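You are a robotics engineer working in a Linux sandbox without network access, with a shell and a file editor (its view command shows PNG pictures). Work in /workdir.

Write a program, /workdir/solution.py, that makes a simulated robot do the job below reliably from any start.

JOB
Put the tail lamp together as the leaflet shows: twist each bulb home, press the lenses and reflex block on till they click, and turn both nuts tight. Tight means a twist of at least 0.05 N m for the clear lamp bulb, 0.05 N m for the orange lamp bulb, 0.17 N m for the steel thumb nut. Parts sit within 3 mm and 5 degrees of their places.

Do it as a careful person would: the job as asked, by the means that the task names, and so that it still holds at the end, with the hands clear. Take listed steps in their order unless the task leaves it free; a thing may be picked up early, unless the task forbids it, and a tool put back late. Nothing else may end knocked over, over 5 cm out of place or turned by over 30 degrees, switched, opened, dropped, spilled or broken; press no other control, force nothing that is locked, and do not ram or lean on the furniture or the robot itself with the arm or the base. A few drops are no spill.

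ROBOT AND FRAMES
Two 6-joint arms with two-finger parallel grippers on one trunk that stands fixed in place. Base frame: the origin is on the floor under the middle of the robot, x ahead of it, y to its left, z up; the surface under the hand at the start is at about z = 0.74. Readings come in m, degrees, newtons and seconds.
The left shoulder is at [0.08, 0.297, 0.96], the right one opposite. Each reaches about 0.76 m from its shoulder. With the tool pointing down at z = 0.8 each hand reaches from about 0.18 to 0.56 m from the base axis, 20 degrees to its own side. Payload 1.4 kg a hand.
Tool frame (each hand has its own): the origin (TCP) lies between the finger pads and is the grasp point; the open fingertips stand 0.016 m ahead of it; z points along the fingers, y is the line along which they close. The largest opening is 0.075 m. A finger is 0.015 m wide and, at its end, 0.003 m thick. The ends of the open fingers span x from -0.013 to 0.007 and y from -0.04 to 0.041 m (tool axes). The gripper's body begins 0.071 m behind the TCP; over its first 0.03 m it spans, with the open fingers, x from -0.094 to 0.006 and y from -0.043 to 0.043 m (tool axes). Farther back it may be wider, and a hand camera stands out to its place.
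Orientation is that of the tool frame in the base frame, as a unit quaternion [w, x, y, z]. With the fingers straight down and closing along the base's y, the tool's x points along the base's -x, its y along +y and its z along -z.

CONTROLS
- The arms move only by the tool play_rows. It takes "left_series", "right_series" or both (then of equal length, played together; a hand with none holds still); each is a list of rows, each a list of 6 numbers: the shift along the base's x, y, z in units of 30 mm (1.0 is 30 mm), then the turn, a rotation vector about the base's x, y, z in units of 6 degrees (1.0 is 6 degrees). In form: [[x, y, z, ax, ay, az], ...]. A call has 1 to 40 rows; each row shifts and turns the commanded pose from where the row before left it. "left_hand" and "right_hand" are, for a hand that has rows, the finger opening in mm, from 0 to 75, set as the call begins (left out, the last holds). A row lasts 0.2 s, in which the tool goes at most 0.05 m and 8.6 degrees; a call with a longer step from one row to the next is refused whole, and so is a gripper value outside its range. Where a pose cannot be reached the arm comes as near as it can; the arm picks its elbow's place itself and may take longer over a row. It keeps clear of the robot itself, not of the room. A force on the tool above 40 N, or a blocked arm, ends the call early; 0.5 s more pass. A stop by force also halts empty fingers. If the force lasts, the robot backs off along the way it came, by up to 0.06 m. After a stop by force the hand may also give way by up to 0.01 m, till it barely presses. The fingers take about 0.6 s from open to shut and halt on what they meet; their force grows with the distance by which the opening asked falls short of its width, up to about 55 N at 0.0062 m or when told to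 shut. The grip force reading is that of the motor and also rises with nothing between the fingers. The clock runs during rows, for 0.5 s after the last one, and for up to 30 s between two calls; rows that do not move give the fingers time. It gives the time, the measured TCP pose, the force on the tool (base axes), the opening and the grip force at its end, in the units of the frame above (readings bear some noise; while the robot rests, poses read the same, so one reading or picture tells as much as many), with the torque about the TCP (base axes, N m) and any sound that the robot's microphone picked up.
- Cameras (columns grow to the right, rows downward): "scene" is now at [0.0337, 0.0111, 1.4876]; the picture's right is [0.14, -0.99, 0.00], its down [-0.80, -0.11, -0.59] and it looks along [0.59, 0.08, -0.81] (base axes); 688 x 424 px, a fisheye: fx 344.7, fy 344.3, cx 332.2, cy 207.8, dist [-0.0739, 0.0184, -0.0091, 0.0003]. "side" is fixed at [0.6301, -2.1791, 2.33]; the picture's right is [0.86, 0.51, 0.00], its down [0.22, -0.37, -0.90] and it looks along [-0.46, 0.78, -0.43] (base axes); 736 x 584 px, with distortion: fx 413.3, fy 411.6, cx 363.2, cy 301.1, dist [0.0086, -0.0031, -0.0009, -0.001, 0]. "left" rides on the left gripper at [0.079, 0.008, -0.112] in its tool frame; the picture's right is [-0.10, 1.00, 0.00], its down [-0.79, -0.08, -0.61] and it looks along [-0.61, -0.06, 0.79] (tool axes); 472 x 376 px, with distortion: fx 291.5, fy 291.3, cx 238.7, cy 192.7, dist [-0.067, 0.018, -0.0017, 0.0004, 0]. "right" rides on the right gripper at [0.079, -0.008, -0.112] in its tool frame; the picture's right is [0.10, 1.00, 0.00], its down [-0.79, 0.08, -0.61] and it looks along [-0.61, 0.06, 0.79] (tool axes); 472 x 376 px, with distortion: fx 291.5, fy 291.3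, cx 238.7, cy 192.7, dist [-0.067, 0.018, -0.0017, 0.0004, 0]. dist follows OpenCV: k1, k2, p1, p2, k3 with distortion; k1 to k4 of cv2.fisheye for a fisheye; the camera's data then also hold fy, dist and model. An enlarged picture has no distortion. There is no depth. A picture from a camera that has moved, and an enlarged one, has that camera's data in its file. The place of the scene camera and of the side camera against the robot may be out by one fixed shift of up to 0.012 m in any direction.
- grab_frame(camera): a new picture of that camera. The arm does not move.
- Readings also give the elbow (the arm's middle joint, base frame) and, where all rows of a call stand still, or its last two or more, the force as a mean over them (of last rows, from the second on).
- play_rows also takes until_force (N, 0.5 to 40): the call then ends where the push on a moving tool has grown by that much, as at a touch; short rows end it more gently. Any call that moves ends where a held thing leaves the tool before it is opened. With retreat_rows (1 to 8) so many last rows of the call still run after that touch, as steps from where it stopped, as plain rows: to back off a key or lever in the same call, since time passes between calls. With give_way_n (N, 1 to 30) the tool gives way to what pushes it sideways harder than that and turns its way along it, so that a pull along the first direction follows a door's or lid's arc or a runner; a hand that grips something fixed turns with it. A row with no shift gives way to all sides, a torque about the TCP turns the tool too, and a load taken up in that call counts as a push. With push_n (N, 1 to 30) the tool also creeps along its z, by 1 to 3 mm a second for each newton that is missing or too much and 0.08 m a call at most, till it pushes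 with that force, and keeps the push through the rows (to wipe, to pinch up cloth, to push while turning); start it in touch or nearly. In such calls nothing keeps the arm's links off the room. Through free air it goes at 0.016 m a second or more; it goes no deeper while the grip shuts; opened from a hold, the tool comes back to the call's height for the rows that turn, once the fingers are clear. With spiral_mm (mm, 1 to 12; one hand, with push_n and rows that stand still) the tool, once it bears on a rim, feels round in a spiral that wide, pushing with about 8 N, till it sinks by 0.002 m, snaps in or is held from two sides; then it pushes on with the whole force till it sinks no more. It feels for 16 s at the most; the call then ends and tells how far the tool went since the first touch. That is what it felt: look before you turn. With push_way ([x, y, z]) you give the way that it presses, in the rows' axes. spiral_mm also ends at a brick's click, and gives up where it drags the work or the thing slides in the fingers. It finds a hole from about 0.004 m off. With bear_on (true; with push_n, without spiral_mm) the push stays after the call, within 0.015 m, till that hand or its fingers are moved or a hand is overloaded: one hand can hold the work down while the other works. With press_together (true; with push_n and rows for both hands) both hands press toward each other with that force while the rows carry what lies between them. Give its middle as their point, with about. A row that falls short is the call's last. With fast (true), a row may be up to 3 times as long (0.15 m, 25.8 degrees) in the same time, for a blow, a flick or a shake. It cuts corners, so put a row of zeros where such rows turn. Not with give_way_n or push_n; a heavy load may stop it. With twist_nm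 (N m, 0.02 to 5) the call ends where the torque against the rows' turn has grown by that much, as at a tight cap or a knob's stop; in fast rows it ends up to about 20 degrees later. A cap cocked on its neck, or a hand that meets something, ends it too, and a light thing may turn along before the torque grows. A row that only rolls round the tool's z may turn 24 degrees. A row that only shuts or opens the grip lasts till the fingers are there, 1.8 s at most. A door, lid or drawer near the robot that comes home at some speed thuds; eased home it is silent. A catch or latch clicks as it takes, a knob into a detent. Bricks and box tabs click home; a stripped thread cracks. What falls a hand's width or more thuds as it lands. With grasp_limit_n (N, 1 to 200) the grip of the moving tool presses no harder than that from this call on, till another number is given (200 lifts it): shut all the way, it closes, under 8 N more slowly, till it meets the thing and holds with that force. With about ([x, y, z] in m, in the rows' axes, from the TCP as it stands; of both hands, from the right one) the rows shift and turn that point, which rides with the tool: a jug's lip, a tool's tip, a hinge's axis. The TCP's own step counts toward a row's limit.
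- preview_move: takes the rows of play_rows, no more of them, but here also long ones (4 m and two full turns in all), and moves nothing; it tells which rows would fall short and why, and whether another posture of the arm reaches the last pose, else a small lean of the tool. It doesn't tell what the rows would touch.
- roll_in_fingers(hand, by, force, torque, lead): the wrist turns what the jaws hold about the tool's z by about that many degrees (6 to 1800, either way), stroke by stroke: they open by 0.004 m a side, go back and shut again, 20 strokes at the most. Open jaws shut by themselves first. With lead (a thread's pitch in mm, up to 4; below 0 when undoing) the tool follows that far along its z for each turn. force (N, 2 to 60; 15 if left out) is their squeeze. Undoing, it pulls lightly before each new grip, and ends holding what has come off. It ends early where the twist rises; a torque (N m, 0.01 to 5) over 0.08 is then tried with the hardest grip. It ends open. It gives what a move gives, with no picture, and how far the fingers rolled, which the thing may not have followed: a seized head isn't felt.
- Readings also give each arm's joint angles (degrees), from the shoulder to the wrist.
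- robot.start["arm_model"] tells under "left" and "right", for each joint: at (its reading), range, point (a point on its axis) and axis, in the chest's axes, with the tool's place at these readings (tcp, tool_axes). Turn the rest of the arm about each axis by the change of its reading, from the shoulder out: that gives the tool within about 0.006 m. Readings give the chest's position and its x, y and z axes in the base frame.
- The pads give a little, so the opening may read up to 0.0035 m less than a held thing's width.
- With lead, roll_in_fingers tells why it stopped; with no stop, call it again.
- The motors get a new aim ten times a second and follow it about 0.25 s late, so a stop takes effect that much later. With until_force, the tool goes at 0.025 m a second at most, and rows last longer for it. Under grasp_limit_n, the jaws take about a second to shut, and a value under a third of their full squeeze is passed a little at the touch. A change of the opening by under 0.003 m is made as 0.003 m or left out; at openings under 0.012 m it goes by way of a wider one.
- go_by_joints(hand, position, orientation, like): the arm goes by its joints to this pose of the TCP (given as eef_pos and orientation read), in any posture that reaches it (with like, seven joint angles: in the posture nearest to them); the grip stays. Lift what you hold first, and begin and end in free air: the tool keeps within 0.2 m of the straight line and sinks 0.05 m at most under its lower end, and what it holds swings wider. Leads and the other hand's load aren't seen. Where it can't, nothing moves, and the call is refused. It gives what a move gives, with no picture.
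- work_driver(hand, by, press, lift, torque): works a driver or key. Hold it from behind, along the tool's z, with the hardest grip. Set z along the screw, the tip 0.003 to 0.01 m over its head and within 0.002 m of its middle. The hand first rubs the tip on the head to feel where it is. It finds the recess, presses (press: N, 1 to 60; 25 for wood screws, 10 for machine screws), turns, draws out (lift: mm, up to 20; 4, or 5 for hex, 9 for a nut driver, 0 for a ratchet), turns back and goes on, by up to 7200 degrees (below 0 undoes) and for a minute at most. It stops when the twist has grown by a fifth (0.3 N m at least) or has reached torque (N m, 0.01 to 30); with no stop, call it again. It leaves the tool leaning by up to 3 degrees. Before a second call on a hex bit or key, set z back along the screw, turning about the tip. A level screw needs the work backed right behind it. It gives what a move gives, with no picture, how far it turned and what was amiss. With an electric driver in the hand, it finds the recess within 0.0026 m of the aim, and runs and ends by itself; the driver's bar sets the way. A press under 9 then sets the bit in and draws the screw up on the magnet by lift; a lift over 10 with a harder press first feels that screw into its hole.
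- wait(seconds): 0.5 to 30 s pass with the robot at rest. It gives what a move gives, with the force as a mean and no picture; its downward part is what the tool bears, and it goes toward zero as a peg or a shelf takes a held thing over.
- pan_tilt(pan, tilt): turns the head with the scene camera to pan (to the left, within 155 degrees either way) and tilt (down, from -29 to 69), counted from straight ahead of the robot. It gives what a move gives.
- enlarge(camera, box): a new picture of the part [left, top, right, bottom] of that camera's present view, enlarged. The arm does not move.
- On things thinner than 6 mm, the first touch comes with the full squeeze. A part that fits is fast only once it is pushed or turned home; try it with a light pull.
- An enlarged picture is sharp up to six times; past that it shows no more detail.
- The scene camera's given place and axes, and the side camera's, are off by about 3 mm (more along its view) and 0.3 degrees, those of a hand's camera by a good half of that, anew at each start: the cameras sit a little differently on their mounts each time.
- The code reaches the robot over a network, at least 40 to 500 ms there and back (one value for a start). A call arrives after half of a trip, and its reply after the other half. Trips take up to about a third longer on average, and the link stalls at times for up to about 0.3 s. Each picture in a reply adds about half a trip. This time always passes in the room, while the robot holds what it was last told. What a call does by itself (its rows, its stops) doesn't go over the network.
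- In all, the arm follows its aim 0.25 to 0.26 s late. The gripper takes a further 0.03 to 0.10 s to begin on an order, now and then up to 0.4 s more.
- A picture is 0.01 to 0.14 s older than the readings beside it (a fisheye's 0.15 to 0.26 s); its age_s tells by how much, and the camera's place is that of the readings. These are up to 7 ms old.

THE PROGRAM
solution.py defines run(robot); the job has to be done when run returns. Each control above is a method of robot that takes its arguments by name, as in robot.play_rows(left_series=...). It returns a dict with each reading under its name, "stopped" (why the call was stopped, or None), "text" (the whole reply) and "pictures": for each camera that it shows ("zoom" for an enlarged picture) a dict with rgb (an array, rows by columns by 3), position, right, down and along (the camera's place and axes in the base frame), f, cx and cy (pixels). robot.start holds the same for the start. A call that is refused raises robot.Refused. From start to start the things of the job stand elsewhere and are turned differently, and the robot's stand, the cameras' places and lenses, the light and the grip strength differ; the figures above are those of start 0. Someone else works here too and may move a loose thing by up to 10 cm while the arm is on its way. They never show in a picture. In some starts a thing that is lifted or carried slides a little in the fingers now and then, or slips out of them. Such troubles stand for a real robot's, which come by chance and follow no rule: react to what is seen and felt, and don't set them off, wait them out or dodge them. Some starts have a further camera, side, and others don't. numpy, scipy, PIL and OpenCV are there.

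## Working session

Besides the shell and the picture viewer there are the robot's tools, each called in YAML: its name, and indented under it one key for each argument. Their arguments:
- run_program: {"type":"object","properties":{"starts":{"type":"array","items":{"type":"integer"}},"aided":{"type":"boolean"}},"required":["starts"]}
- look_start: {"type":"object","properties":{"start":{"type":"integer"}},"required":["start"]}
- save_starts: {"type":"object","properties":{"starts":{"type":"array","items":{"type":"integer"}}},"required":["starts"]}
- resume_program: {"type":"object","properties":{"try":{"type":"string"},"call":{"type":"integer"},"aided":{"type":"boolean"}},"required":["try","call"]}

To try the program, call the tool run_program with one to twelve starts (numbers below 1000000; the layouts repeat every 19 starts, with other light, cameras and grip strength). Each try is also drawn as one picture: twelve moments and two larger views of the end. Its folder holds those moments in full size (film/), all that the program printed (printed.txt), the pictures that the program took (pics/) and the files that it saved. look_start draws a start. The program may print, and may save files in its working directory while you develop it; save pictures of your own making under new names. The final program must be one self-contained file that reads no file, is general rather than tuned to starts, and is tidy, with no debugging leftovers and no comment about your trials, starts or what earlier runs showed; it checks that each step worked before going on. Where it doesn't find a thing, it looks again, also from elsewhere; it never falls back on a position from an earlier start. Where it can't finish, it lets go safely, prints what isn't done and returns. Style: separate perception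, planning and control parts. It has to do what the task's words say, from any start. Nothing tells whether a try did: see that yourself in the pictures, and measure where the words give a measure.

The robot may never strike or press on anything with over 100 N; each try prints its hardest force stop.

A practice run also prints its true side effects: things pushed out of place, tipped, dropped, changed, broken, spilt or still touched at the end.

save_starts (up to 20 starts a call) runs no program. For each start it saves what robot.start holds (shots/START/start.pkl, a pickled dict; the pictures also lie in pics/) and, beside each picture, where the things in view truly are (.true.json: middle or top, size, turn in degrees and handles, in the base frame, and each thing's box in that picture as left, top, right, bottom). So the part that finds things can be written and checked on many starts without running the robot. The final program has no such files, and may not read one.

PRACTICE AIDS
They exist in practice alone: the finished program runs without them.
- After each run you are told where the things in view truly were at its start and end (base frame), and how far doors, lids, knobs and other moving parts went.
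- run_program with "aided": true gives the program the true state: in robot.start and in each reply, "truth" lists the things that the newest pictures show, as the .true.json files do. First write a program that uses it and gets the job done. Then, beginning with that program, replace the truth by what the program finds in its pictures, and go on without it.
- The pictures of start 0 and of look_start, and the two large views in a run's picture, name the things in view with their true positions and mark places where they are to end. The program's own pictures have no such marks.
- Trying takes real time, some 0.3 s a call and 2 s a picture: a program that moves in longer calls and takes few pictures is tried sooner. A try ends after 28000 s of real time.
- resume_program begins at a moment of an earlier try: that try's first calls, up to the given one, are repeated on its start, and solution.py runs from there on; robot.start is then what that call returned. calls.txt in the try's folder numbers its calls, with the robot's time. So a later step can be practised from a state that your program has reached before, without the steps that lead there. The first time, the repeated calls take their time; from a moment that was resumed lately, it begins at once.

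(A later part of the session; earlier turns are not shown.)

View /workdir/view/a.png

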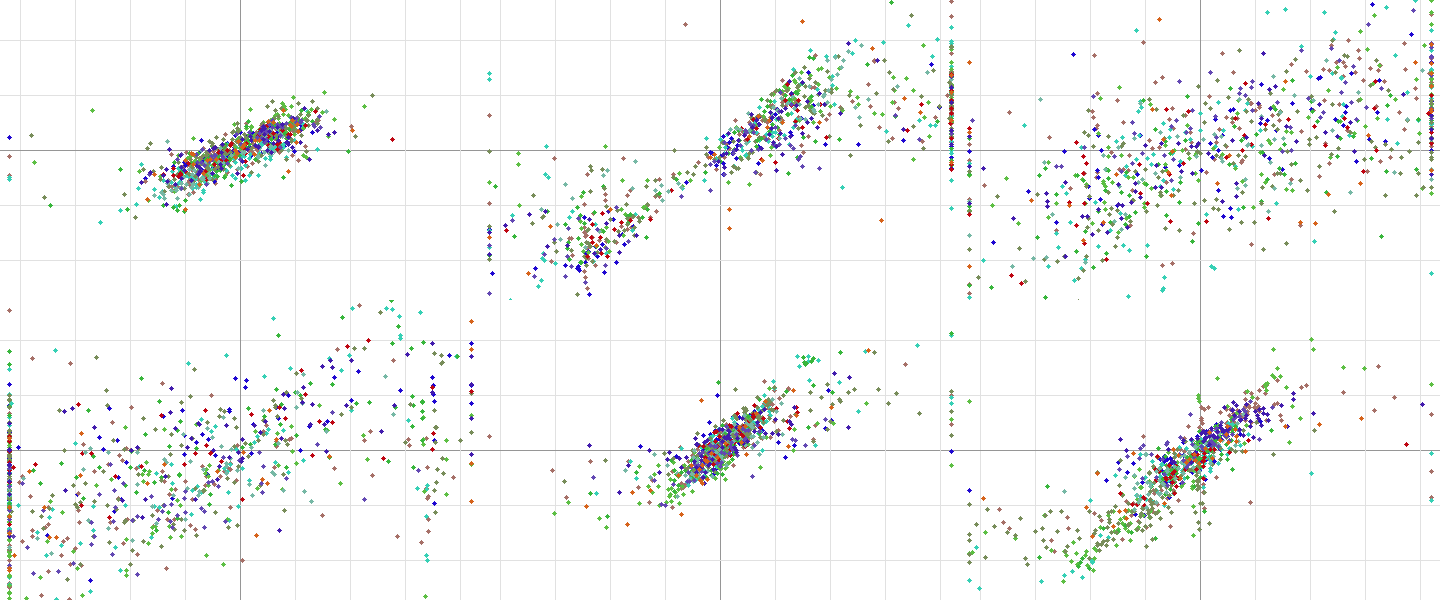

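```bash
cd /workdir && ls -la . src dev exp data && wc -l src/*
```

```text
.:
total 160
drwxr-xr-x 12 agent agent   4096 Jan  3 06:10 .
drwxr-xr-x 22 root  root    4096 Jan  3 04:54 ..
drwxr-xr-x  2 agent agent   4096 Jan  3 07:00 data
drwxr-xr-x  2 agent agent   4096 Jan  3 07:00 dev
drwxr-xr-x  2 agent agent   4096 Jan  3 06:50 exp
drwxr-xr-x  3 agent agent   4096 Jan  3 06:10 old
drwxr-xr-x  2 agent agent   4096 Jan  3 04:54 pics
drwxr-xr-x 55 agent agent   4096 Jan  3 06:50 runs
drwxr-xr-x 21 agent agent   4096 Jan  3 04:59 shots
-rw-r--r--  1 agent agent 111572 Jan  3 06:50 solution.py
drwxr-xr-x  2 agent agent   4096 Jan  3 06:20 src
drwxr-xr-x  3 agent agent   4096 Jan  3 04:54 start0
drwxr-xr-x  2 agent agent   4096 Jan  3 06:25 view

data:
total 306752
drwxr-xr-x  2 agent agent     4096 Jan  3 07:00 .
drwxr-xr-x 12 agent agent     4096 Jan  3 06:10 ..
-rw-r--r--  1 agent agent   534549 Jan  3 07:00 play.pkl
-rw-r--r--  1 agent agent 17645407 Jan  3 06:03 s19.pkl
-rw-r--r--  1 agent agent 16355443 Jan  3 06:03 s20.pkl
-rw-r--r--  1 agent agent 16355461 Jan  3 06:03 s21.pkl
-rw-r--r--  1 agent agent 16355448 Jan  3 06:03 s22.pkl
-rw-r--r--  1 agent agent 16355452 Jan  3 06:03 s23.pkl
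-rw-r--r--  1 agent agent 16355330 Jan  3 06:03 s24.pkl
-rw-r--r--  1 agent agent 16355461 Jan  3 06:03 s25.pkl
-rw-r--r--  1 agent agent 16355456 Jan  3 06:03 s26.pkl
-rw-r--r--  1 agent agent 16355457 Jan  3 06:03 s27.pkl
-rw-r--r--  1 agent agent 16355453 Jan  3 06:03 s28.pkl
-rw-r--r--  1 agent agent 16355450 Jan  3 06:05 s29.pkl
-rw-r--r--  1 agent agent 17645388 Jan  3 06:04 s30.pkl
-rw-r--r--  1 agent agent 16355457 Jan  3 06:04 s31.pkl
-rw-r--r--  1 agent agent 16355456 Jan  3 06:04 s32.pkl
-rw-r--r--  1 agent agent 16355458 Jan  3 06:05 s33.pkl
-rw-r--r--  1 agent agent 16355448 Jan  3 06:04 s34.pkl
-rw-r--r--  1 agent agent 16355466 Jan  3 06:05 s35.pkl
-rw-r--r--  1 agent agent 16355452 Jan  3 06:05 s36.pkl
-rw-r--r--  1 agent agent 16355450 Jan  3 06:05 s56.pkl
-rw-r--r--  1 agent agent     2085 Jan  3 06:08 t19.pkl
-rw-r--r--  1 agent agent     2085 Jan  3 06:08 t20.pkl
-rw-r--r--  1 agent agent     2085 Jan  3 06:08 t21.pkl
-rw-r--r--  1 agent agent     2085 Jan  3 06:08 t22.pkl
-rw-r--r--  1 agent agent     2085 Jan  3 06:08 t23.pkl
-rw-r--r--  1 agent agent     2251 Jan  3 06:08 t24.pkl
-rw-r--r--  1 agent agent     2085 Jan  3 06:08 t25.pkl
-rw-r--r--  1 agent agent     2085 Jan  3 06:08 t26.pkl
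-rw-r--r--  1 agent agent     2085 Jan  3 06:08 t27.pkl
-rw-r--r--  1 agent agent     2085 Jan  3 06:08 t28.pkl
-rw-r--r--  1 agent agent     2085 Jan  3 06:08 t29.pkl
-rw-r--r--  1 agent agent     2085 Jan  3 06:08 t30.pkl
-rw-r--r--  1 agent agent     2085 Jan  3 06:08 t31.pkl
-rw-r--r--  1 agent agent     2085 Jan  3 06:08 t32.pkl
-rw-r--r--  1 agent agent     2251 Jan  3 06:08 t33.pkl
-rw-r--r--  1 agent agent     2085 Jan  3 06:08 t34.pkl
-rw-r--r--  1 agent agent     2085 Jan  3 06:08 t35.pkl
-rw-r--r--  1 agent agent     2085 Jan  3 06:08 t36.pkl
-rw-r--r--  1 agent agent     2085 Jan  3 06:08 t56.pkl
-rw-r--r--  1 agent agent     3971 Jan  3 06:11 w0.pkl
-rw-r--r--  1 agent agent     3955 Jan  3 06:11 w1.pkl
-rw-r--r--  1 agent agent     3981 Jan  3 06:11 w10.pkl
-rw-r--r--  1 agent agent     4131 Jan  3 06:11 w11.pkl
-rw-r--r--  1 agent agent     3824 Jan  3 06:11 w12.pkl
-rw-r--r--  1 agent agent     4163 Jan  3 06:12 w13.pkl
-rw-r--r--  1 agent agent     3875 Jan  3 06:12 w14.pkl
-rw-r--r--  1 agent agent     4051 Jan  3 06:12 w15.pkl
-rw-r--r--  1 agent agent     3872 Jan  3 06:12 w16.pkl
-rw-r--r--  1 agent agent     3891 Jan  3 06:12 w17.pkl
-rw-r--r--  1 agent agent     4211 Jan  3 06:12 w18.pkl
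-rw-r--r--  1 agent agent     3952 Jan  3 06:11 w2.pkl
-rw-r--r--  1 agent agent     3824 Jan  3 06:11 w3.pkl
-rw-r--r--  1 agent agent     3955 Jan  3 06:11 w4.pkl
-rw-r--r--  1 agent agent     3971 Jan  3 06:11 w5.pkl
-rw-r--r--  1 agent agent     3987 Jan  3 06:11 w6.pkl
-rw-r--r--  1 agent agent     3939 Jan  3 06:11 w7.pkl
-rw-r--r--  1 agent agent     3907 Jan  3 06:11 w8.pkl
-rw-r--r--  1 agent agent     3824 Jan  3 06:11 w9.pkl

dev:
total 116
drwxr-xr-x  2 agent agent 4096 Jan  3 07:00 .
drwxr-xr-x 12 agent agent 4096 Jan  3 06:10 ..
-rw-r--r--  1 agent agent 1594 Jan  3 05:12 armfit.py
-rw-r--r--  1 agent agent  289 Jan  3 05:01 build.py
-rw-r--r--  1 agent agent 4427 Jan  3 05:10 bundle.py
-rw-r--r--  1 agent agent  406 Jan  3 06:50 dbg.py
-rw-r--r--  1 agent agent 1067 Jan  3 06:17 draw.py
-rw-r--r--  1 agent agent  360 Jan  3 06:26 ed.py
-rw-r--r--  1 agent agent 2182 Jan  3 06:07 fingerfit.py
-rw-r--r--  1 agent agent 2554 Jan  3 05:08 fit0.py
-rw-r--r--  1 agent agent 1860 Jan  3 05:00 layouts.py
-rwxr-xr-x  1 agent agent  231 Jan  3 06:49 lg
-rw-r--r--  1 agent agent 1283 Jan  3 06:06 lib.py
-rw-r--r--  1 agent agent  622 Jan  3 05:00 mont.py
-rw-r--r--  1 agent agent  607 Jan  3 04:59 montage0.py
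-rw-r--r--  1 agent agent 2005 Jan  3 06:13 plan_test.py
-rw-r--r--  1 agent agent 1506 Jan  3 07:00 play.py
-rw-r--r--  1 agent agent  939 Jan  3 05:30 plot.py
-rw-r--r--  1 agent agent 4664 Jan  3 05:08 pshapes.py
-rw-r--r--  1 agent agent  617 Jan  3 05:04 reach.py
-rw-r--r--  1 agent agent 1344 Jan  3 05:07 rect.py
-rw-r--r--  1 agent agent 2096 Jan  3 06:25 replay.py
-rwxr-xr-x  1 agent agent 1476 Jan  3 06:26 sum.sh
-rw-r--r--  1 agent agent 1722 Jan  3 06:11 survey_test.py
-rw-r--r--  1 agent agent  664 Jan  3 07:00 t.py
-rw-r--r--  1 agent agent 6892 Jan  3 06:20 z_debug.py

exp:
total 92
drwxr-xr-x  2 agent agent 4096 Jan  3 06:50 .
drwxr-xr-x 12 agent agent 4096 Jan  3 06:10 ..
-rw-r--r--  1 agent agent 2907 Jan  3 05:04 base0.py
-rw-r--r--  1 agent agent 8916 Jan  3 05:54 base1.py
-rw-r--r--  1 agent agent 4701 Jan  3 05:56 base2.py
-rw-r--r--  1 agent agent 1924 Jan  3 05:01 e1.py
-rw-r--r--  1 agent agent  336 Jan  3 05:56 e10.py
-rw-r--r--  1 agent agent 1397 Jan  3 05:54 e11.py
-rw-r--r--  1 agent agent 1398 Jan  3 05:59 e12.py
-rw-r--r--  1 agent agent 1320 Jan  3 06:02 e13.py
-rw-r--r--  1 agent agent 1011 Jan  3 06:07 e14.py
-rw-r--r--  1 agent agent 1411 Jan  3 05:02 e2.py
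-rw-r--r--  1 agent agent 1656 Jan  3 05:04 e3.py
-rw-r--r--  1 agent agent 1850 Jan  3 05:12 e4.py
-rw-r--r--  1 agent agent 2529 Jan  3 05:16 e5.py
-rw-r--r--  1 agent agent 2776 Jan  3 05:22 e6.py
-rw-r--r--  1 agent agent 1088 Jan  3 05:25 e7.py
-rw-r--r--  1 agent agent 1055 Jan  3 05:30 e8.py
-rw-r--r--  1 agent agent  513 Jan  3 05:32 e9.py
-rw-r--r--  1 agent agent 1302 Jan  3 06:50 f1.py

src:
total 132
drwxr-xr-x  2 agent agent  4096 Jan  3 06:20 .
drwxr-xr-x 12 agent agent  4096 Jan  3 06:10 ..
-rw-r--r--  1 agent agent  6222 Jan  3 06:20 a_geometry.py
-rw-r--r--  1 agent agent 10499 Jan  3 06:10 b_shapes.py
-rw-r--r--  1 agent agent  6338 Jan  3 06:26 c_parts.py
-rw-r--r--  1 agent agent 11236 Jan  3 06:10 d_vision.py
-rw-r--r--  1 agent agent 13288 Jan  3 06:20 e_survey.py
-rw-r--r--  1 agent agent  7106 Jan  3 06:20 f_bench.py
-rw-r--r--  1 agent agent 12923 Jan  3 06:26 g_plan.py
-rw-r--r--  1 agent agent 10433 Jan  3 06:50 h_arm.py
-rw-r--r--  1 agent agent  9506 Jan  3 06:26 i_eyes.py
-rw-r--r--  1 agent agent 10965 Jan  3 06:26 j_skills.py
-rw-r--r--  1 agent agent  4596 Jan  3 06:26 k_job.py
   156 src/a_geometry.py
   204 src/b_shapes.py
   149 src/c_parts.py
   220 src/d_vision.py
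   225 src/e_survey.py
   167 src/f_bench.py
   257 src/g_plan.py
   219 src/h_arm.py
   192 src/i_eyes.py
   223 src/j_skills.py
   117 src/k_job.py
  2129 total
```

```bash
cd /workdir && cat src/a_geometry.py src/b_shapes.py src/c_parts.py
```

```text
import functools
import itertools
from dataclasses import dataclass, replace

import cv2
import numpy as np
from scipy import ndimage
from scipy.spatial import ConvexHull
from scipy.spatial.transform import Rotation

# =============================================================================
# Geometry: poses are 4 x 4 matrices, lengths are in metres, angles in radians
# =============================================================================

MM = 0.001
DEG = np.pi / 180
EX, EY, EZ = np.eye(3)
SIDES = ("left", "right")
TABLE = 0.74
DOWN = np.diag([-1.0, 1.0, -1.0])       # the tool with its fingers straight down


def unit(vector):
    return np.asarray(vector, float) / max(np.linalg.norm(vector), 1e-12)


def turn(vector):
    """Rotation matrix of a rotation vector."""
    return cv2.Rodrigues(np.asarray(vector, float))[0]


def turn_vector(matrix):
    return Rotation.from_matrix(matrix).as_rotvec()


def pose(position=(0, 0, 0), rotation=None):
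    result = np.eye(4)
    result[:3, 3] = position
    if rotation is not None:
        result[:3, :3] = rotation
    return result


def inverse(frame):
    return pose(-frame[:3, :3].T @ frame[:3, 3], frame[:3, :3].T)


def carry(frame, points):
    """Points of a frame, given in that frame's parent."""
    return np.asarray(points, float) @ frame[:3, :3].T + frame[:3, 3]


def shifted(frame, shift):
    return pose(frame[:3, 3] + shift, frame[:3, :3])


def turned(frame, vector, centre=None):
    """The frame turned by a rotation vector about a point (by default its origin)."""
    centre = frame[:3, 3] if centre is None else centre
    rotation = turn(vector)
    return pose(centre + rotation @ (frame[:3, 3] - centre), rotation @ frame[:3, :3])


def difference(goal, frame):
    """Shift and rotation vector that lead from a frame to a goal."""
    return goal[:3, 3] - frame[:3, 3], turn_vector(goal[:3, :3] @ frame[:3, :3].T)


def straight(start, end, stride):
    """Poses on the way from one pose to another, no farther apart than a stride; the start is left out."""
    shift, angle = difference(end, start)
    count = int(max(np.linalg.norm(shift) / stride, np.linalg.norm(angle) / (6 * DEG))) + 1
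    return [turned(shifted(start, shift * share), angle * share) for share in np.arange(1, count + 1) / count]


def heading(frame):
    return np.arctan2(frame[1, 0], frame[0, 0])


def wrap(angle, period=2 * np.pi):
    return (angle + period / 2) % period - period / 2


def angle_between(first, second):
    return np.arccos(np.clip(unit(first) @ unit(second), -1, 1))


class Kinematics:
    """Closed-form model of an arm. Joints: yaw, shoulder, elbow, pitch, swing, roll."""

    OUTSET, UPPER, FORE, WRIST = 0.02, 0.264, 0.25225, 0.074
    FORE_BEND = -13.76 * DEG
    TOOL = np.array([0.044, 0.0, 0.1663])
    LOW = np.array([-140.0, -86, 12, -87, -86, -116]) * DEG
    HIGH = np.array([140.0, 116, 172, 87, 86, 116]) * DEG

    def __init__(self, side):
        self.mirror = 1.0 if side == "left" else -1.0
        self.root = np.array([0.06, 0.3 * self.mirror, 0.96])

    def within_limits(self, joints, margin):
        return np.clip(joints, self.LOW + margin, self.HIGH - margin)

    def chain(self, joints):
        """Tool pose, and a point and the axis of each joint."""
        yaw, shoulder, elbow, pitch, swing, roll = joints
        out = np.array([np.cos(yaw), np.sin(yaw), 0.0])
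        across = np.array([-out[1], out[0], 0.0])

        def ray(angle):
            return np.sin(angle) * out + np.cos(angle) * EZ

        lead = ray(shoulder + elbow + pitch)
        hinge = ray(shoulder + elbow + pitch + np.pi / 2)
        points = np.cumsum([self.root, self.OUTSET * out, self.UPPER * ray(shoulder),
                            self.FORE * ray(shoulder + elbow + self.FORE_BEND),
                            self.WRIST * lead, np.zeros(3)], axis=0)
        z = np.cos(swing) * lead + np.sin(swing) * across
        level = np.cos(swing) * across - np.sin(swing) * lead
        rotation = np.stack([np.cos(roll) * hinge + np.sin(roll) * level,
                             np.cos(roll) * level - np.sin(roll) * hinge, z], axis=1)
        axes = np.array([EZ, across, across, across, -hinge, z])
        return pose(points[5] + rotation @ self.TOOL, rotation), points, axes

    def forward(self, joints):
        return self.chain(joints)[0]

    def jacobian(self, joints):
        tool, points, axes = self.chain(joints)
        return np.hstack([np.cross(axes, tool[:3, 3] - points), axes]).T

    def solve(self, tools, offsets=0.0):
        """Joints for one pose or a stack of poses, and their room to the limits (below 0: unreachable).

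        offsets tells by how much the joints stand beyond their readings."""
        rotation = tools[..., :3, :3]
        x, z = rotation[..., 0], rotation[..., 2]
        wrist = tools[..., :3, 3] - rotation @ self.TOOL - self.root
        yaw = np.arctan2(wrist[..., 1], wrist[..., 0])
        cos, sin = np.cos(yaw), np.sin(yaw)
        swing = np.arcsin(np.clip(z[..., 1] * cos - z[..., 0] * sin, -1, 1))
        lead = np.arctan2(z[..., 0] * cos + z[..., 1] * sin, z[..., 2]) % (2 * np.pi)
        hinge = np.stack([np.cos(lead) * cos, np.cos(lead) * sin, -np.sin(lead)], axis=-1)
        roll = np.arctan2(-np.sum(rotation[..., 1] * hinge, -1), np.sum(x * hinge, -1))
        out = np.hypot(wrist[..., 0], wrist[..., 1]) - self.OUTSET - self.WRIST * np.sin(lead)
        up = wrist[..., 2] - self.WRIST * np.cos(lead)
        span = np.hypot(out, up)
        bend = np.arccos(np.clip((span ** 2 - self.UPPER ** 2 - self.FORE ** 2)
                                 / (2 * self.UPPER * self.FORE), -1, 1))
        shoulder = np.arctan2(out, up) - np.arctan2(self.FORE * np.sin(bend),
                                                    self.UPPER + self.FORE * np.cos(bend))
        elbow = bend - self.FORE_BEND
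        joints = np.stack([yaw, shoulder, elbow, lead - shoulder - elbow, swing, roll], axis=-1)
        room = np.minimum(joints - offsets - self.LOW, self.HIGH - joints + offsets).min(axis=-1)
        stretch = np.minimum(self.UPPER + self.FORE - span, 0) * 10
        return joints, np.minimum(room, (bend - 20 * DEG) / 2 + stretch)
# =============================================================================
# Shapes: edges for the cameras, convex solids for hiding and for collisions.
# Shapes are drawn in millimetres and kept in metres.
# =============================================================================


def passes_ball(eye, points, middle, radius):
    """Whether the line of sight to each point touches a ball."""
    rays, middle = points - eye, middle - eye
    lengths, along = np.einsum("ij,ij->i", rays, rays), rays @ middle
    share = np.minimum(np.maximum(along / lengths, 0), 1)
    return share * (share * lengths - 2 * along) + middle @ middle < radius ** 2


class Solid:
    """A convex body. One with an open top can be looked into from above, one of glass from anywhere."""

    def __init__(self, corners, open_top=False, glass=False):
        hull = ConvexHull(np.asarray(corners, float) * MM)
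        self.corners = hull.points[hull.vertices]
        self.triangles = hull.points[hull.simplices]
        planes = np.unique(hull.equations.round(7), axis=0)
        self.normals, self.offsets = planes[:, :3], planes[:, 3]
        self.middle = (self.corners.min(0) + self.corners.max(0)) / 2
        self.radius = np.linalg.norm(self.corners - self.middle, axis=1).max()
        self.open_top, self.glass = open_top, glass

    def hides(self, eye, points, swell):
        """Whether the body, swollen by so much, lies between the eye and each point."""
        hidden = np.zeros(len(points), bool)
        near = passes_ball(eye, points, self.middle, self.radius + 2 * abs(swell))
        if not near.any() or (self.glass and swell < 0):
            return hidden
        start = points[near] @ self.normals.T + self.offsets - swell
        slope = eye @ self.normals.T + self.offsets - swell - start
        cross = -start / np.where(slope == 0, 1e-12, slope)
        leaving = np.where(slope >= 0, cross, 1.0)
        entry = np.where(slope < 0, cross, 0.0).max(1).clip(0)
        blocked = entry < leaving.min(1)
        if self.open_top:
            blocked &= ~((entry == 0) & (self.normals[leaving.argmin(1), 2] > 0.99))
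        hidden[near] = blocked
        return hidden

    def surface(self, spacing):
        """Points spread over the body's skin."""
        points = []
        for a, b, c in self.triangles:
            count = int(max(np.linalg.norm(b - a), np.linalg.norm(c - a)) / spacing * 2) + 1
            u, v = np.triu_indices(count + 1)
            points.append(a + np.outer(u / count, b - a) + np.outer(1 - v / count, c - a))
        points = np.vstack([self.corners] + points)
        first = np.unique(np.round(points / spacing), axis=0, return_index=True)[1]
        return np.vstack([self.corners, points[first[first >= len(self.corners)]]])


def box_corners(x, y, z):
    return list(itertools.product(x, y, z))


def round_corners(profile, x=0.0, count=12):
    """Corners of a body of revolution about an upright axis; the profile lists (radius, height)."""
    angles = np.arange(count) * 2 * np.pi / count
    return [(x + r * np.cos(a), r * np.sin(a), z) for r, z in profile for a in angles]


class Shape:
    """Edges, outlines and solids of a rigid thing."""

    def __init__(self):
        self.edges = np.zeros((0, 15))      # middle, tangent, two face normals, fillet, weight, length
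        self.profiles = np.zeros((0, 7))    # x, radius, height, outward and upward normal, weight, length
        self.domes = []
        self.solids = []

    def corners(self):
        return np.vstack([solid.corners for solid in self.solids])

    def middle(self):
        return (self.corners.min(0) + self.corners.max(0)) / 2

    def radius(self):
        return np.linalg.norm(self.corners - self.middle, axis=1).max()

    def _add_edges(self, points, tangents, first, second, fillet, weight, step):
        tangents, first, second = (np.broadcast_to(v, points.shape) for v in (tangents, first, second))
        middles = (points - fillet * (first + second)) * MM
        extras = np.tile([fillet * MM, weight, step * MM], (len(points), 1))
        self.edges = np.vstack([self.edges, np.hstack([middles, tangents, first, second, extras])])

    def line(self, start, end, first, second, fillet=0.0, weight=1.0, trim=1.5):
        """A straight edge between two faces with these normals."""
        start, way = np.asarray(start, float), np.subtract(end, start)
        lengths = np.arange(trim, np.linalg.norm(way) - trim, 1.0)
        self._add_edges(start + np.outer(lengths, unit(way)), unit(way), first, second, fillet, weight, 1.0)

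    def ring(self, x, radius, height, outward=1.0, upward=1.0, fillet=0.0, weight=1.0):
        """A level round edge between a flat face and a wall; with outward 0 it is a mark on the face."""
        count = max(int(8 * radius), 40)
        angles = np.arange(count) * 2 * np.pi / count
        out = np.stack([np.cos(angles), np.sin(angles), 0 * angles], axis=1)
        self._add_edges(out * radius + [x, 0, height], np.cross(EZ, out), upward * EZ,
                        outward * out if outward else upward * EZ, fillet, weight, 2 * np.pi * radius / count)

    def rectangle(self, x, half_x, half_y, height, outward=1.0, upward=1.0, **style):
        """Four level edges between a flat face and walls."""
        for normal, out, along in ((EX, half_x, half_y), (-EX, half_x, half_y),
                                   (EY, half_y, half_x), (-EY, half_y, half_x)):
            middle, way = normal * out + [x, 0, height], np.cross(EZ, normal) * along
            self.line(middle - way, middle + way, upward * EZ, outward * normal, **style)

    def block(self, x, half_x, half_y, bottom, top, fillet=0.0, weight=1.0, foot=0.4):
        """An upright box; foot weighs its lower edges."""
        self.rectangle(x, half_x, half_y, top, fillet=fillet, weight=weight)
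        self.rectangle(x, half_x, half_y, bottom, upward=-1.0, weight=weight * foot)
        for a, b in itertools.product((-1, 1), repeat=2):
            self.line((x + a * half_x, b * half_y, bottom), (x + a * half_x, b * half_y, top),
                      a * EX, b * EY, fillet, weight)
        self.solids.append(Solid(box_corners((x - half_x, x + half_x), (-half_y, half_y), (bottom, top))))

    def lathe(self, x, profile, weight=1.0):
        """A smooth body of revolution; the profile lists (radius, height) from below."""
        for start, end in zip(profile, profile[1:]):
            way = np.subtract(end, start)
            for length in np.arange(0.4, np.linalg.norm(way), 0.8):
                r, z = (start + unit(way) * length) * MM
                self.profiles = np.vstack([self.profiles, [x * MM, r, z, unit(way)[1], -unit(way)[0],
                                                           weight, 0.8 * MM]])
        self.solids.append(Solid(round_corners(profile, x, 10)))

    def dome(self, height, radius, rise, bottom):
        """The part above some level of an upright ellipsoid."""
        self.domes.append((EZ * height * MM, np.array([radius, radius, rise]) * MM, bottom * MM))

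    def contours(self, eye):
        """What an eye sees: points, normals of their planes of sight, weights and lengths."""
        middle, tangent, first, second = (self.edges[:, i:i + 3] for i in (0, 3, 6, 9))
        fillet, weight, length = self.edges[:, 12:].T
        sight = eye - middle
        sight /= np.linalg.norm(sight, axis=1, keepdims=True)
        facing = (np.sum(first * sight, 1) > 0.03).astype(int) + (np.sum(second * sight, 1) > 0.03)
        normal = np.cross(tangent, sight)
        sine = np.linalg.norm(normal, axis=1) + 1e-9
        normal *= (np.where(np.sum(normal * (first + second), 1) < 0, -1, 1) / sine)[:, None]
        points = middle + fillet[:, None] * np.where(facing[:, None] == 1, normal, (first + second) * 0.707)
        weight = weight * np.where((facing == 2) & (fillet > 0), 0.5, 1.0)
        rows = [np.column_stack([points, normal, weight, length * sine])[facing > 0]]

        x, radius, height, outward, upward, weight, length = self.profiles.T
        cosine = (outward * radius - upward * (eye[2] - height)) / (outward * np.hypot(eye[0] - x, eye[1]) + 1e-12)
        for side in (-1, 1):
            angle = np.arctan2(eye[1], eye[0] - x) + side * np.arccos(np.clip(cosine, -1, 1))
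            cos, sin = np.cos(angle), np.sin(angle)
            rows.append(np.column_stack([x + radius * cos, radius * sin, height, outward * cos, outward * sin,
                                         upward, weight, length])[np.abs(cosine) < 1])
        for middle, radii, bottom in self.domes:
            sight = (eye - middle) / radii
            across = unit(np.cross(sight, [0.48, 0.6, 0.64]))
            angles = np.arange(100) * 2 * np.pi / 100
            circle = np.outer(np.cos(angles), across) + np.outer(np.sin(angles), np.cross(unit(sight), across))
            ball = sight / (sight @ sight) + circle * np.sqrt(max(1 - 1 / (sight @ sight), 0))
            points, normal = middle + ball * radii, ball / radii
            normal /= np.linalg.norm(normal, axis=1, keepdims=True)
            extras = np.tile([1.0, radii[0] * angles[1]], (len(angles), 1))
            rows.append(np.hstack([points, normal, extras])[points[:, 2] > bottom])
        rows = np.vstack(rows)
        return rows[:, :3], rows[:, 3:6], rows[:, 6], rows[:, 7]


@dataclass(eq=False)
class Thing:
    """A shape at a place."""
    kind: str
    shape: Shape
    frame: np.ndarray
    swell: float = 1 * MM       # how much wider it may be than drawn, for what it hides
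    colour: str = "grey"
    doubt: float = 1 * MM       # how far it may be from this place

    @property
    def position(self):
        return self.frame[:3, 3]

    @property
    def middle(self):
        return carry(self.frame, self.shape.middle)

    @property
    def corners(self):
        return carry(self.frame, self.shape.corners)

    def at(self, frame):
        return replace(self, frame=frame)

    def hides(self, eye, points, swell, among=True):
        hidden = among & passes_ball(eye, points, self.middle, self.shape.radius + 2 * abs(swell))
        if hidden.any():
            back = inverse(self.frame)
            eye, points = carry(back, eye), carry(back, points[hidden])
            hidden[hidden] = np.any([solid.hides(eye, points, swell) for solid in self.shape.solids], axis=0)
        return hidden
# The lamp, in millimetres. The plate's x runs from the STOP bay to the reflex block.
BAYS = (-112.0, -48.0, 16.0, 80.0)      # STOP, TURN, BACK, TAIL
BLOCK_BAY = 127.0
STUDS = (-168.3, 168.3)
PLATE_TOP, BOSS_TOP, SOCKET_TOP, STUD_TOP = 11.6, 16.8, 32.1, 37.0
REFLECTOR_FOOT, BULB_FOOT = 17.6, 20.0
RIM_TOP = 11.5
GLASS_MIDDLE = 34.3
RACK_HOLES, RACK_FLOOR, RACK_TOP = (-66.0, -22.0, 22.0, 66.0), 4.0, 13.3

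# Spots of the fingers in tool axes: where they hold a part, and where they press on one.
PAD = np.array([-1.0, 0, 7.0]) * MM
FINGERTIP = np.array([4.0, 0, 16.0]) * MM


def plate_shape():
    shape = Shape()
    shape.block(0, 183.0, 38.75, 4.0, PLATE_TOP, fillet=1.0, foot=0.2)
    shape.rectangle(0, 183.7, 39.5, 0, upward=-1.0, weight=0.4)
    shape.solids = [Solid(box_corners((-183, 183), (-38.75, 38.75), (0, PLATE_TOP)))]
    for x in BAYS:
        shape.block(x, 26.1, 26.1, PLATE_TOP, BOSS_TOP, fillet=1.0, foot=1.0)
        shape.lathe(x, [(10.1, BOSS_TOP), (10.1, SOCKET_TOP)], weight=0.4)
        shape.ring(x, 10.1, SOCKET_TOP, fillet=0.3, weight=0.6)
        shape.ring(x, 7.7, SOCKET_TOP, outward=-1.0, fillet=0.3, weight=1.5)
    shape.block(BLOCK_BAY, 9.15, 26.1, PLATE_TOP, BOSS_TOP, fillet=1.0, foot=1.0)
    for x in STUDS:
        shape.lathe(x, [(2.4, PLATE_TOP), (2.4, STUD_TOP)], weight=0.5)
    return shape


def rim_shape():
    shape = Shape()
    shape.rectangle(0, 182.8, 38.75, RIM_TOP, fillet=0.7, trim=6)
    shape.rectangle(0, 182.8, 38.75, 0, upward=-1.0, weight=0.4, trim=6)
    windows = [(x, 29.9) for x in BAYS] + [(BLOCK_BAY, 12.9)]
    for x, half in windows:
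        shape.rectangle(x, half, 29.9, RIM_TOP, outward=-1.0, fillet=0.7)
        shape.rectangle(x, half, 29.9, 0, outward=-1.0, upward=-1.0, weight=0.4)
    for x in STUDS:
        shape.ring(x, 3.4, RIM_TOP, outward=-1.0)
    ends = [-183] + [x + side * half for x, half in windows for side in (-1, 1)] + [183]
    shape.solids += [Solid(box_corners(x, (-39, 39), (0, RIM_TOP))) for x in zip(ends[::2], ends[1::2])]
    shape.solids += [Solid(box_corners((-183, 183), (30 * side, 39 * side), (0, RIM_TOP))) for side in (-1, 1)]
    return shape


def reflector_shape():
    shape = Shape()
    shape.ring(0, 24.75, 22.6)
    shape.ring(0, 23.45, 22.6, outward=0, weight=0.5)
    shape.ring(0, 10.7, 6.1, outward=0, weight=1.5)
    shape.ring(0, 24.75, 13.6, upward=-1.0)
    shape.ring(0, 13.85, 4.8, upward=-1.0, weight=0.5)
    shape.ring(0, 13.85, -0.35, upward=-1.0)
    shape.lathe(0, [(13.85, 0), (13.85, 4.8)])
    shape.solids.append(Solid(round_corners([(13.85, 4.8), (24.9, 13.6), (24.9, 22.6)], count=16), open_top=True))
    return shape


def bulb_shape():
    shape = Shape()
    shape.lathe(0, [(7.35, 0), (7.35, 17.8)])
    shape.ring(0, 7.35, 0, upward=-1.0, fillet=0.8)
    shape.ring(0, 7.35, 17.8)
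    neck = [(7.35, 17.8), (11.45, 28.8)]
    shape.lathe(0, neck)
    shape.dome(GLASS_MIDDLE, 12.5, 13.6, 28.8)
    dome = [(12.5 * np.cos(a), GLASS_MIDDLE + 13.6 * np.sin(a)) for a in np.linspace(0, 1.5, 5)]
    shape.solids[-1] = Solid(round_corners(neck + dome), glass=True)
    return shape


def nut_shape():
    shape = Shape()
    for height, upward in ((15.6, 1.0), (0.0, -1.0)):
        shape.ring(0, 10.4, height, upward=upward, weight=1.0 if height else 0.2)
        shape.ring(0, 3.2, height, outward=0, upward=upward, weight=2.0)
    shape.lathe(0, [(10.4, 0), (10.4, 15.6)], weight=0.3)
    return shape


def box_shape(half_x, half_y, top):
    shape = Shape()
    shape.block(0, half_x, half_y, 0, top, fillet=1.0)
    return shape


def rack_shape():
    shape = Shape()
    shape.block(0, 85.0, 14.7, 0, RACK_TOP)
    for x in RACK_HOLES:
        shape.ring(x, 8.15, RACK_TOP, outward=-1.0, weight=1.5)
    shape.solids += [Solid(box_corners((85 * side, 95 * side), (-15, 15), (0, 4))) for side in (-1, 1)]
    return shape


def bare_shape(*bodies):
    shape = Shape()
    shape.solids += [Solid(corners) for corners in bodies]
    return shape


def finger_shape(side):
    """A finger in tool axes, with its pad at y = 0."""
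    cuts = [(16, -4, 2.6), (6, -14, 3.6), (-9, -30, 7), (-37, -60, 18), (-57, -96, 25), (-71, -96, 25)]
    return bare_shape(*([corner for z, x, y in pair for corner in box_corners((x, 6.5), (0, side * y), (z,))]
                        for pair in zip(cuts, cuts[1:])))


def open_fingers_shape():
    """The outline of the wide open fingers, as their own camera sees it."""
    shape = bare_shape(box_corners((-45, -44), (-60, 60), (-37, -36)))
    cuts = [(14, -5.6, 3.1), (8, -11.1, 4.2), (0, -17.7, 5.6), (-10, -23.7, 7.3), (-22, -31.5, 12.1), (-37, -42.1, 18.5)]
    for side, pair in itertools.product((-1, 1), zip(cuts, cuts[1:])):
        shape.line(*[(x, side * 37.5, z) for z, x, _ in pair], -side * EY, EZ, trim=0.5)
        shape.line(*[(6.5, side * (37.5 + y), z) for z, _, y in pair], EX, EZ, trim=0.5)
    return shape


def palm_shape():
    return bare_shape(box_corners((-98, 7), (-46, 46), (-95, -60)), round_corners([(31, -95), (36, -200)], -44))


def boom_shape(mirror):
    """The hand's camera on its boom."""
    camera = carry(pose((87, 8 * mirror, -122), turn(-EY * 37.5 * DEG)), box_corners(*[(-12, 12)] * 3))
    return bare_shape(box_corners((-20, 80), (8 * mirror - 7, 8 * mirror + 7), (-128, -116)), camera)


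SHAPES = {"plate": plate_shape(), "rim": rim_shape(), "rack": rack_shape(), "reflector": reflector_shape(),
          "bulb": bulb_shape(), "nut": nut_shape(), "lens": box_shape(28.8, 28.8, 57.7),
          "block": box_shape(11.8, 28.8, 26.0)}
SYMMETRY = {"rim": 1, "block": 2, "lens": 4, "reflector": 36, "bulb": 36, "nut": 36}
FINGERS = {side: finger_shape(side) for side in (-1, 1)}
OPEN_FINGERS = open_fingers_shape()
PALM = palm_shape()
BOOMS = {mirror: boom_shape(mirror) for mirror in (-1, 1)}


def resting(shape, rotation, place=(0, 0)):
    """The pose of a shape so turned that lies on the table with its middle over a place."""
    middle, lowest = rotation @ shape.middle, (shape.corners @ rotation[2]).min()
    return pose((place[0] - middle[0], place[1] - middle[1], TABLE - lowest), rotation)


def spins(kind):
    """The turns about its own axis that leave a part as it was."""
    return np.array([pose(rotation=turn(EZ * 2 * np.pi * step / SYMMETRY[kind])) for step in range(SYMMETRY[kind])])
```

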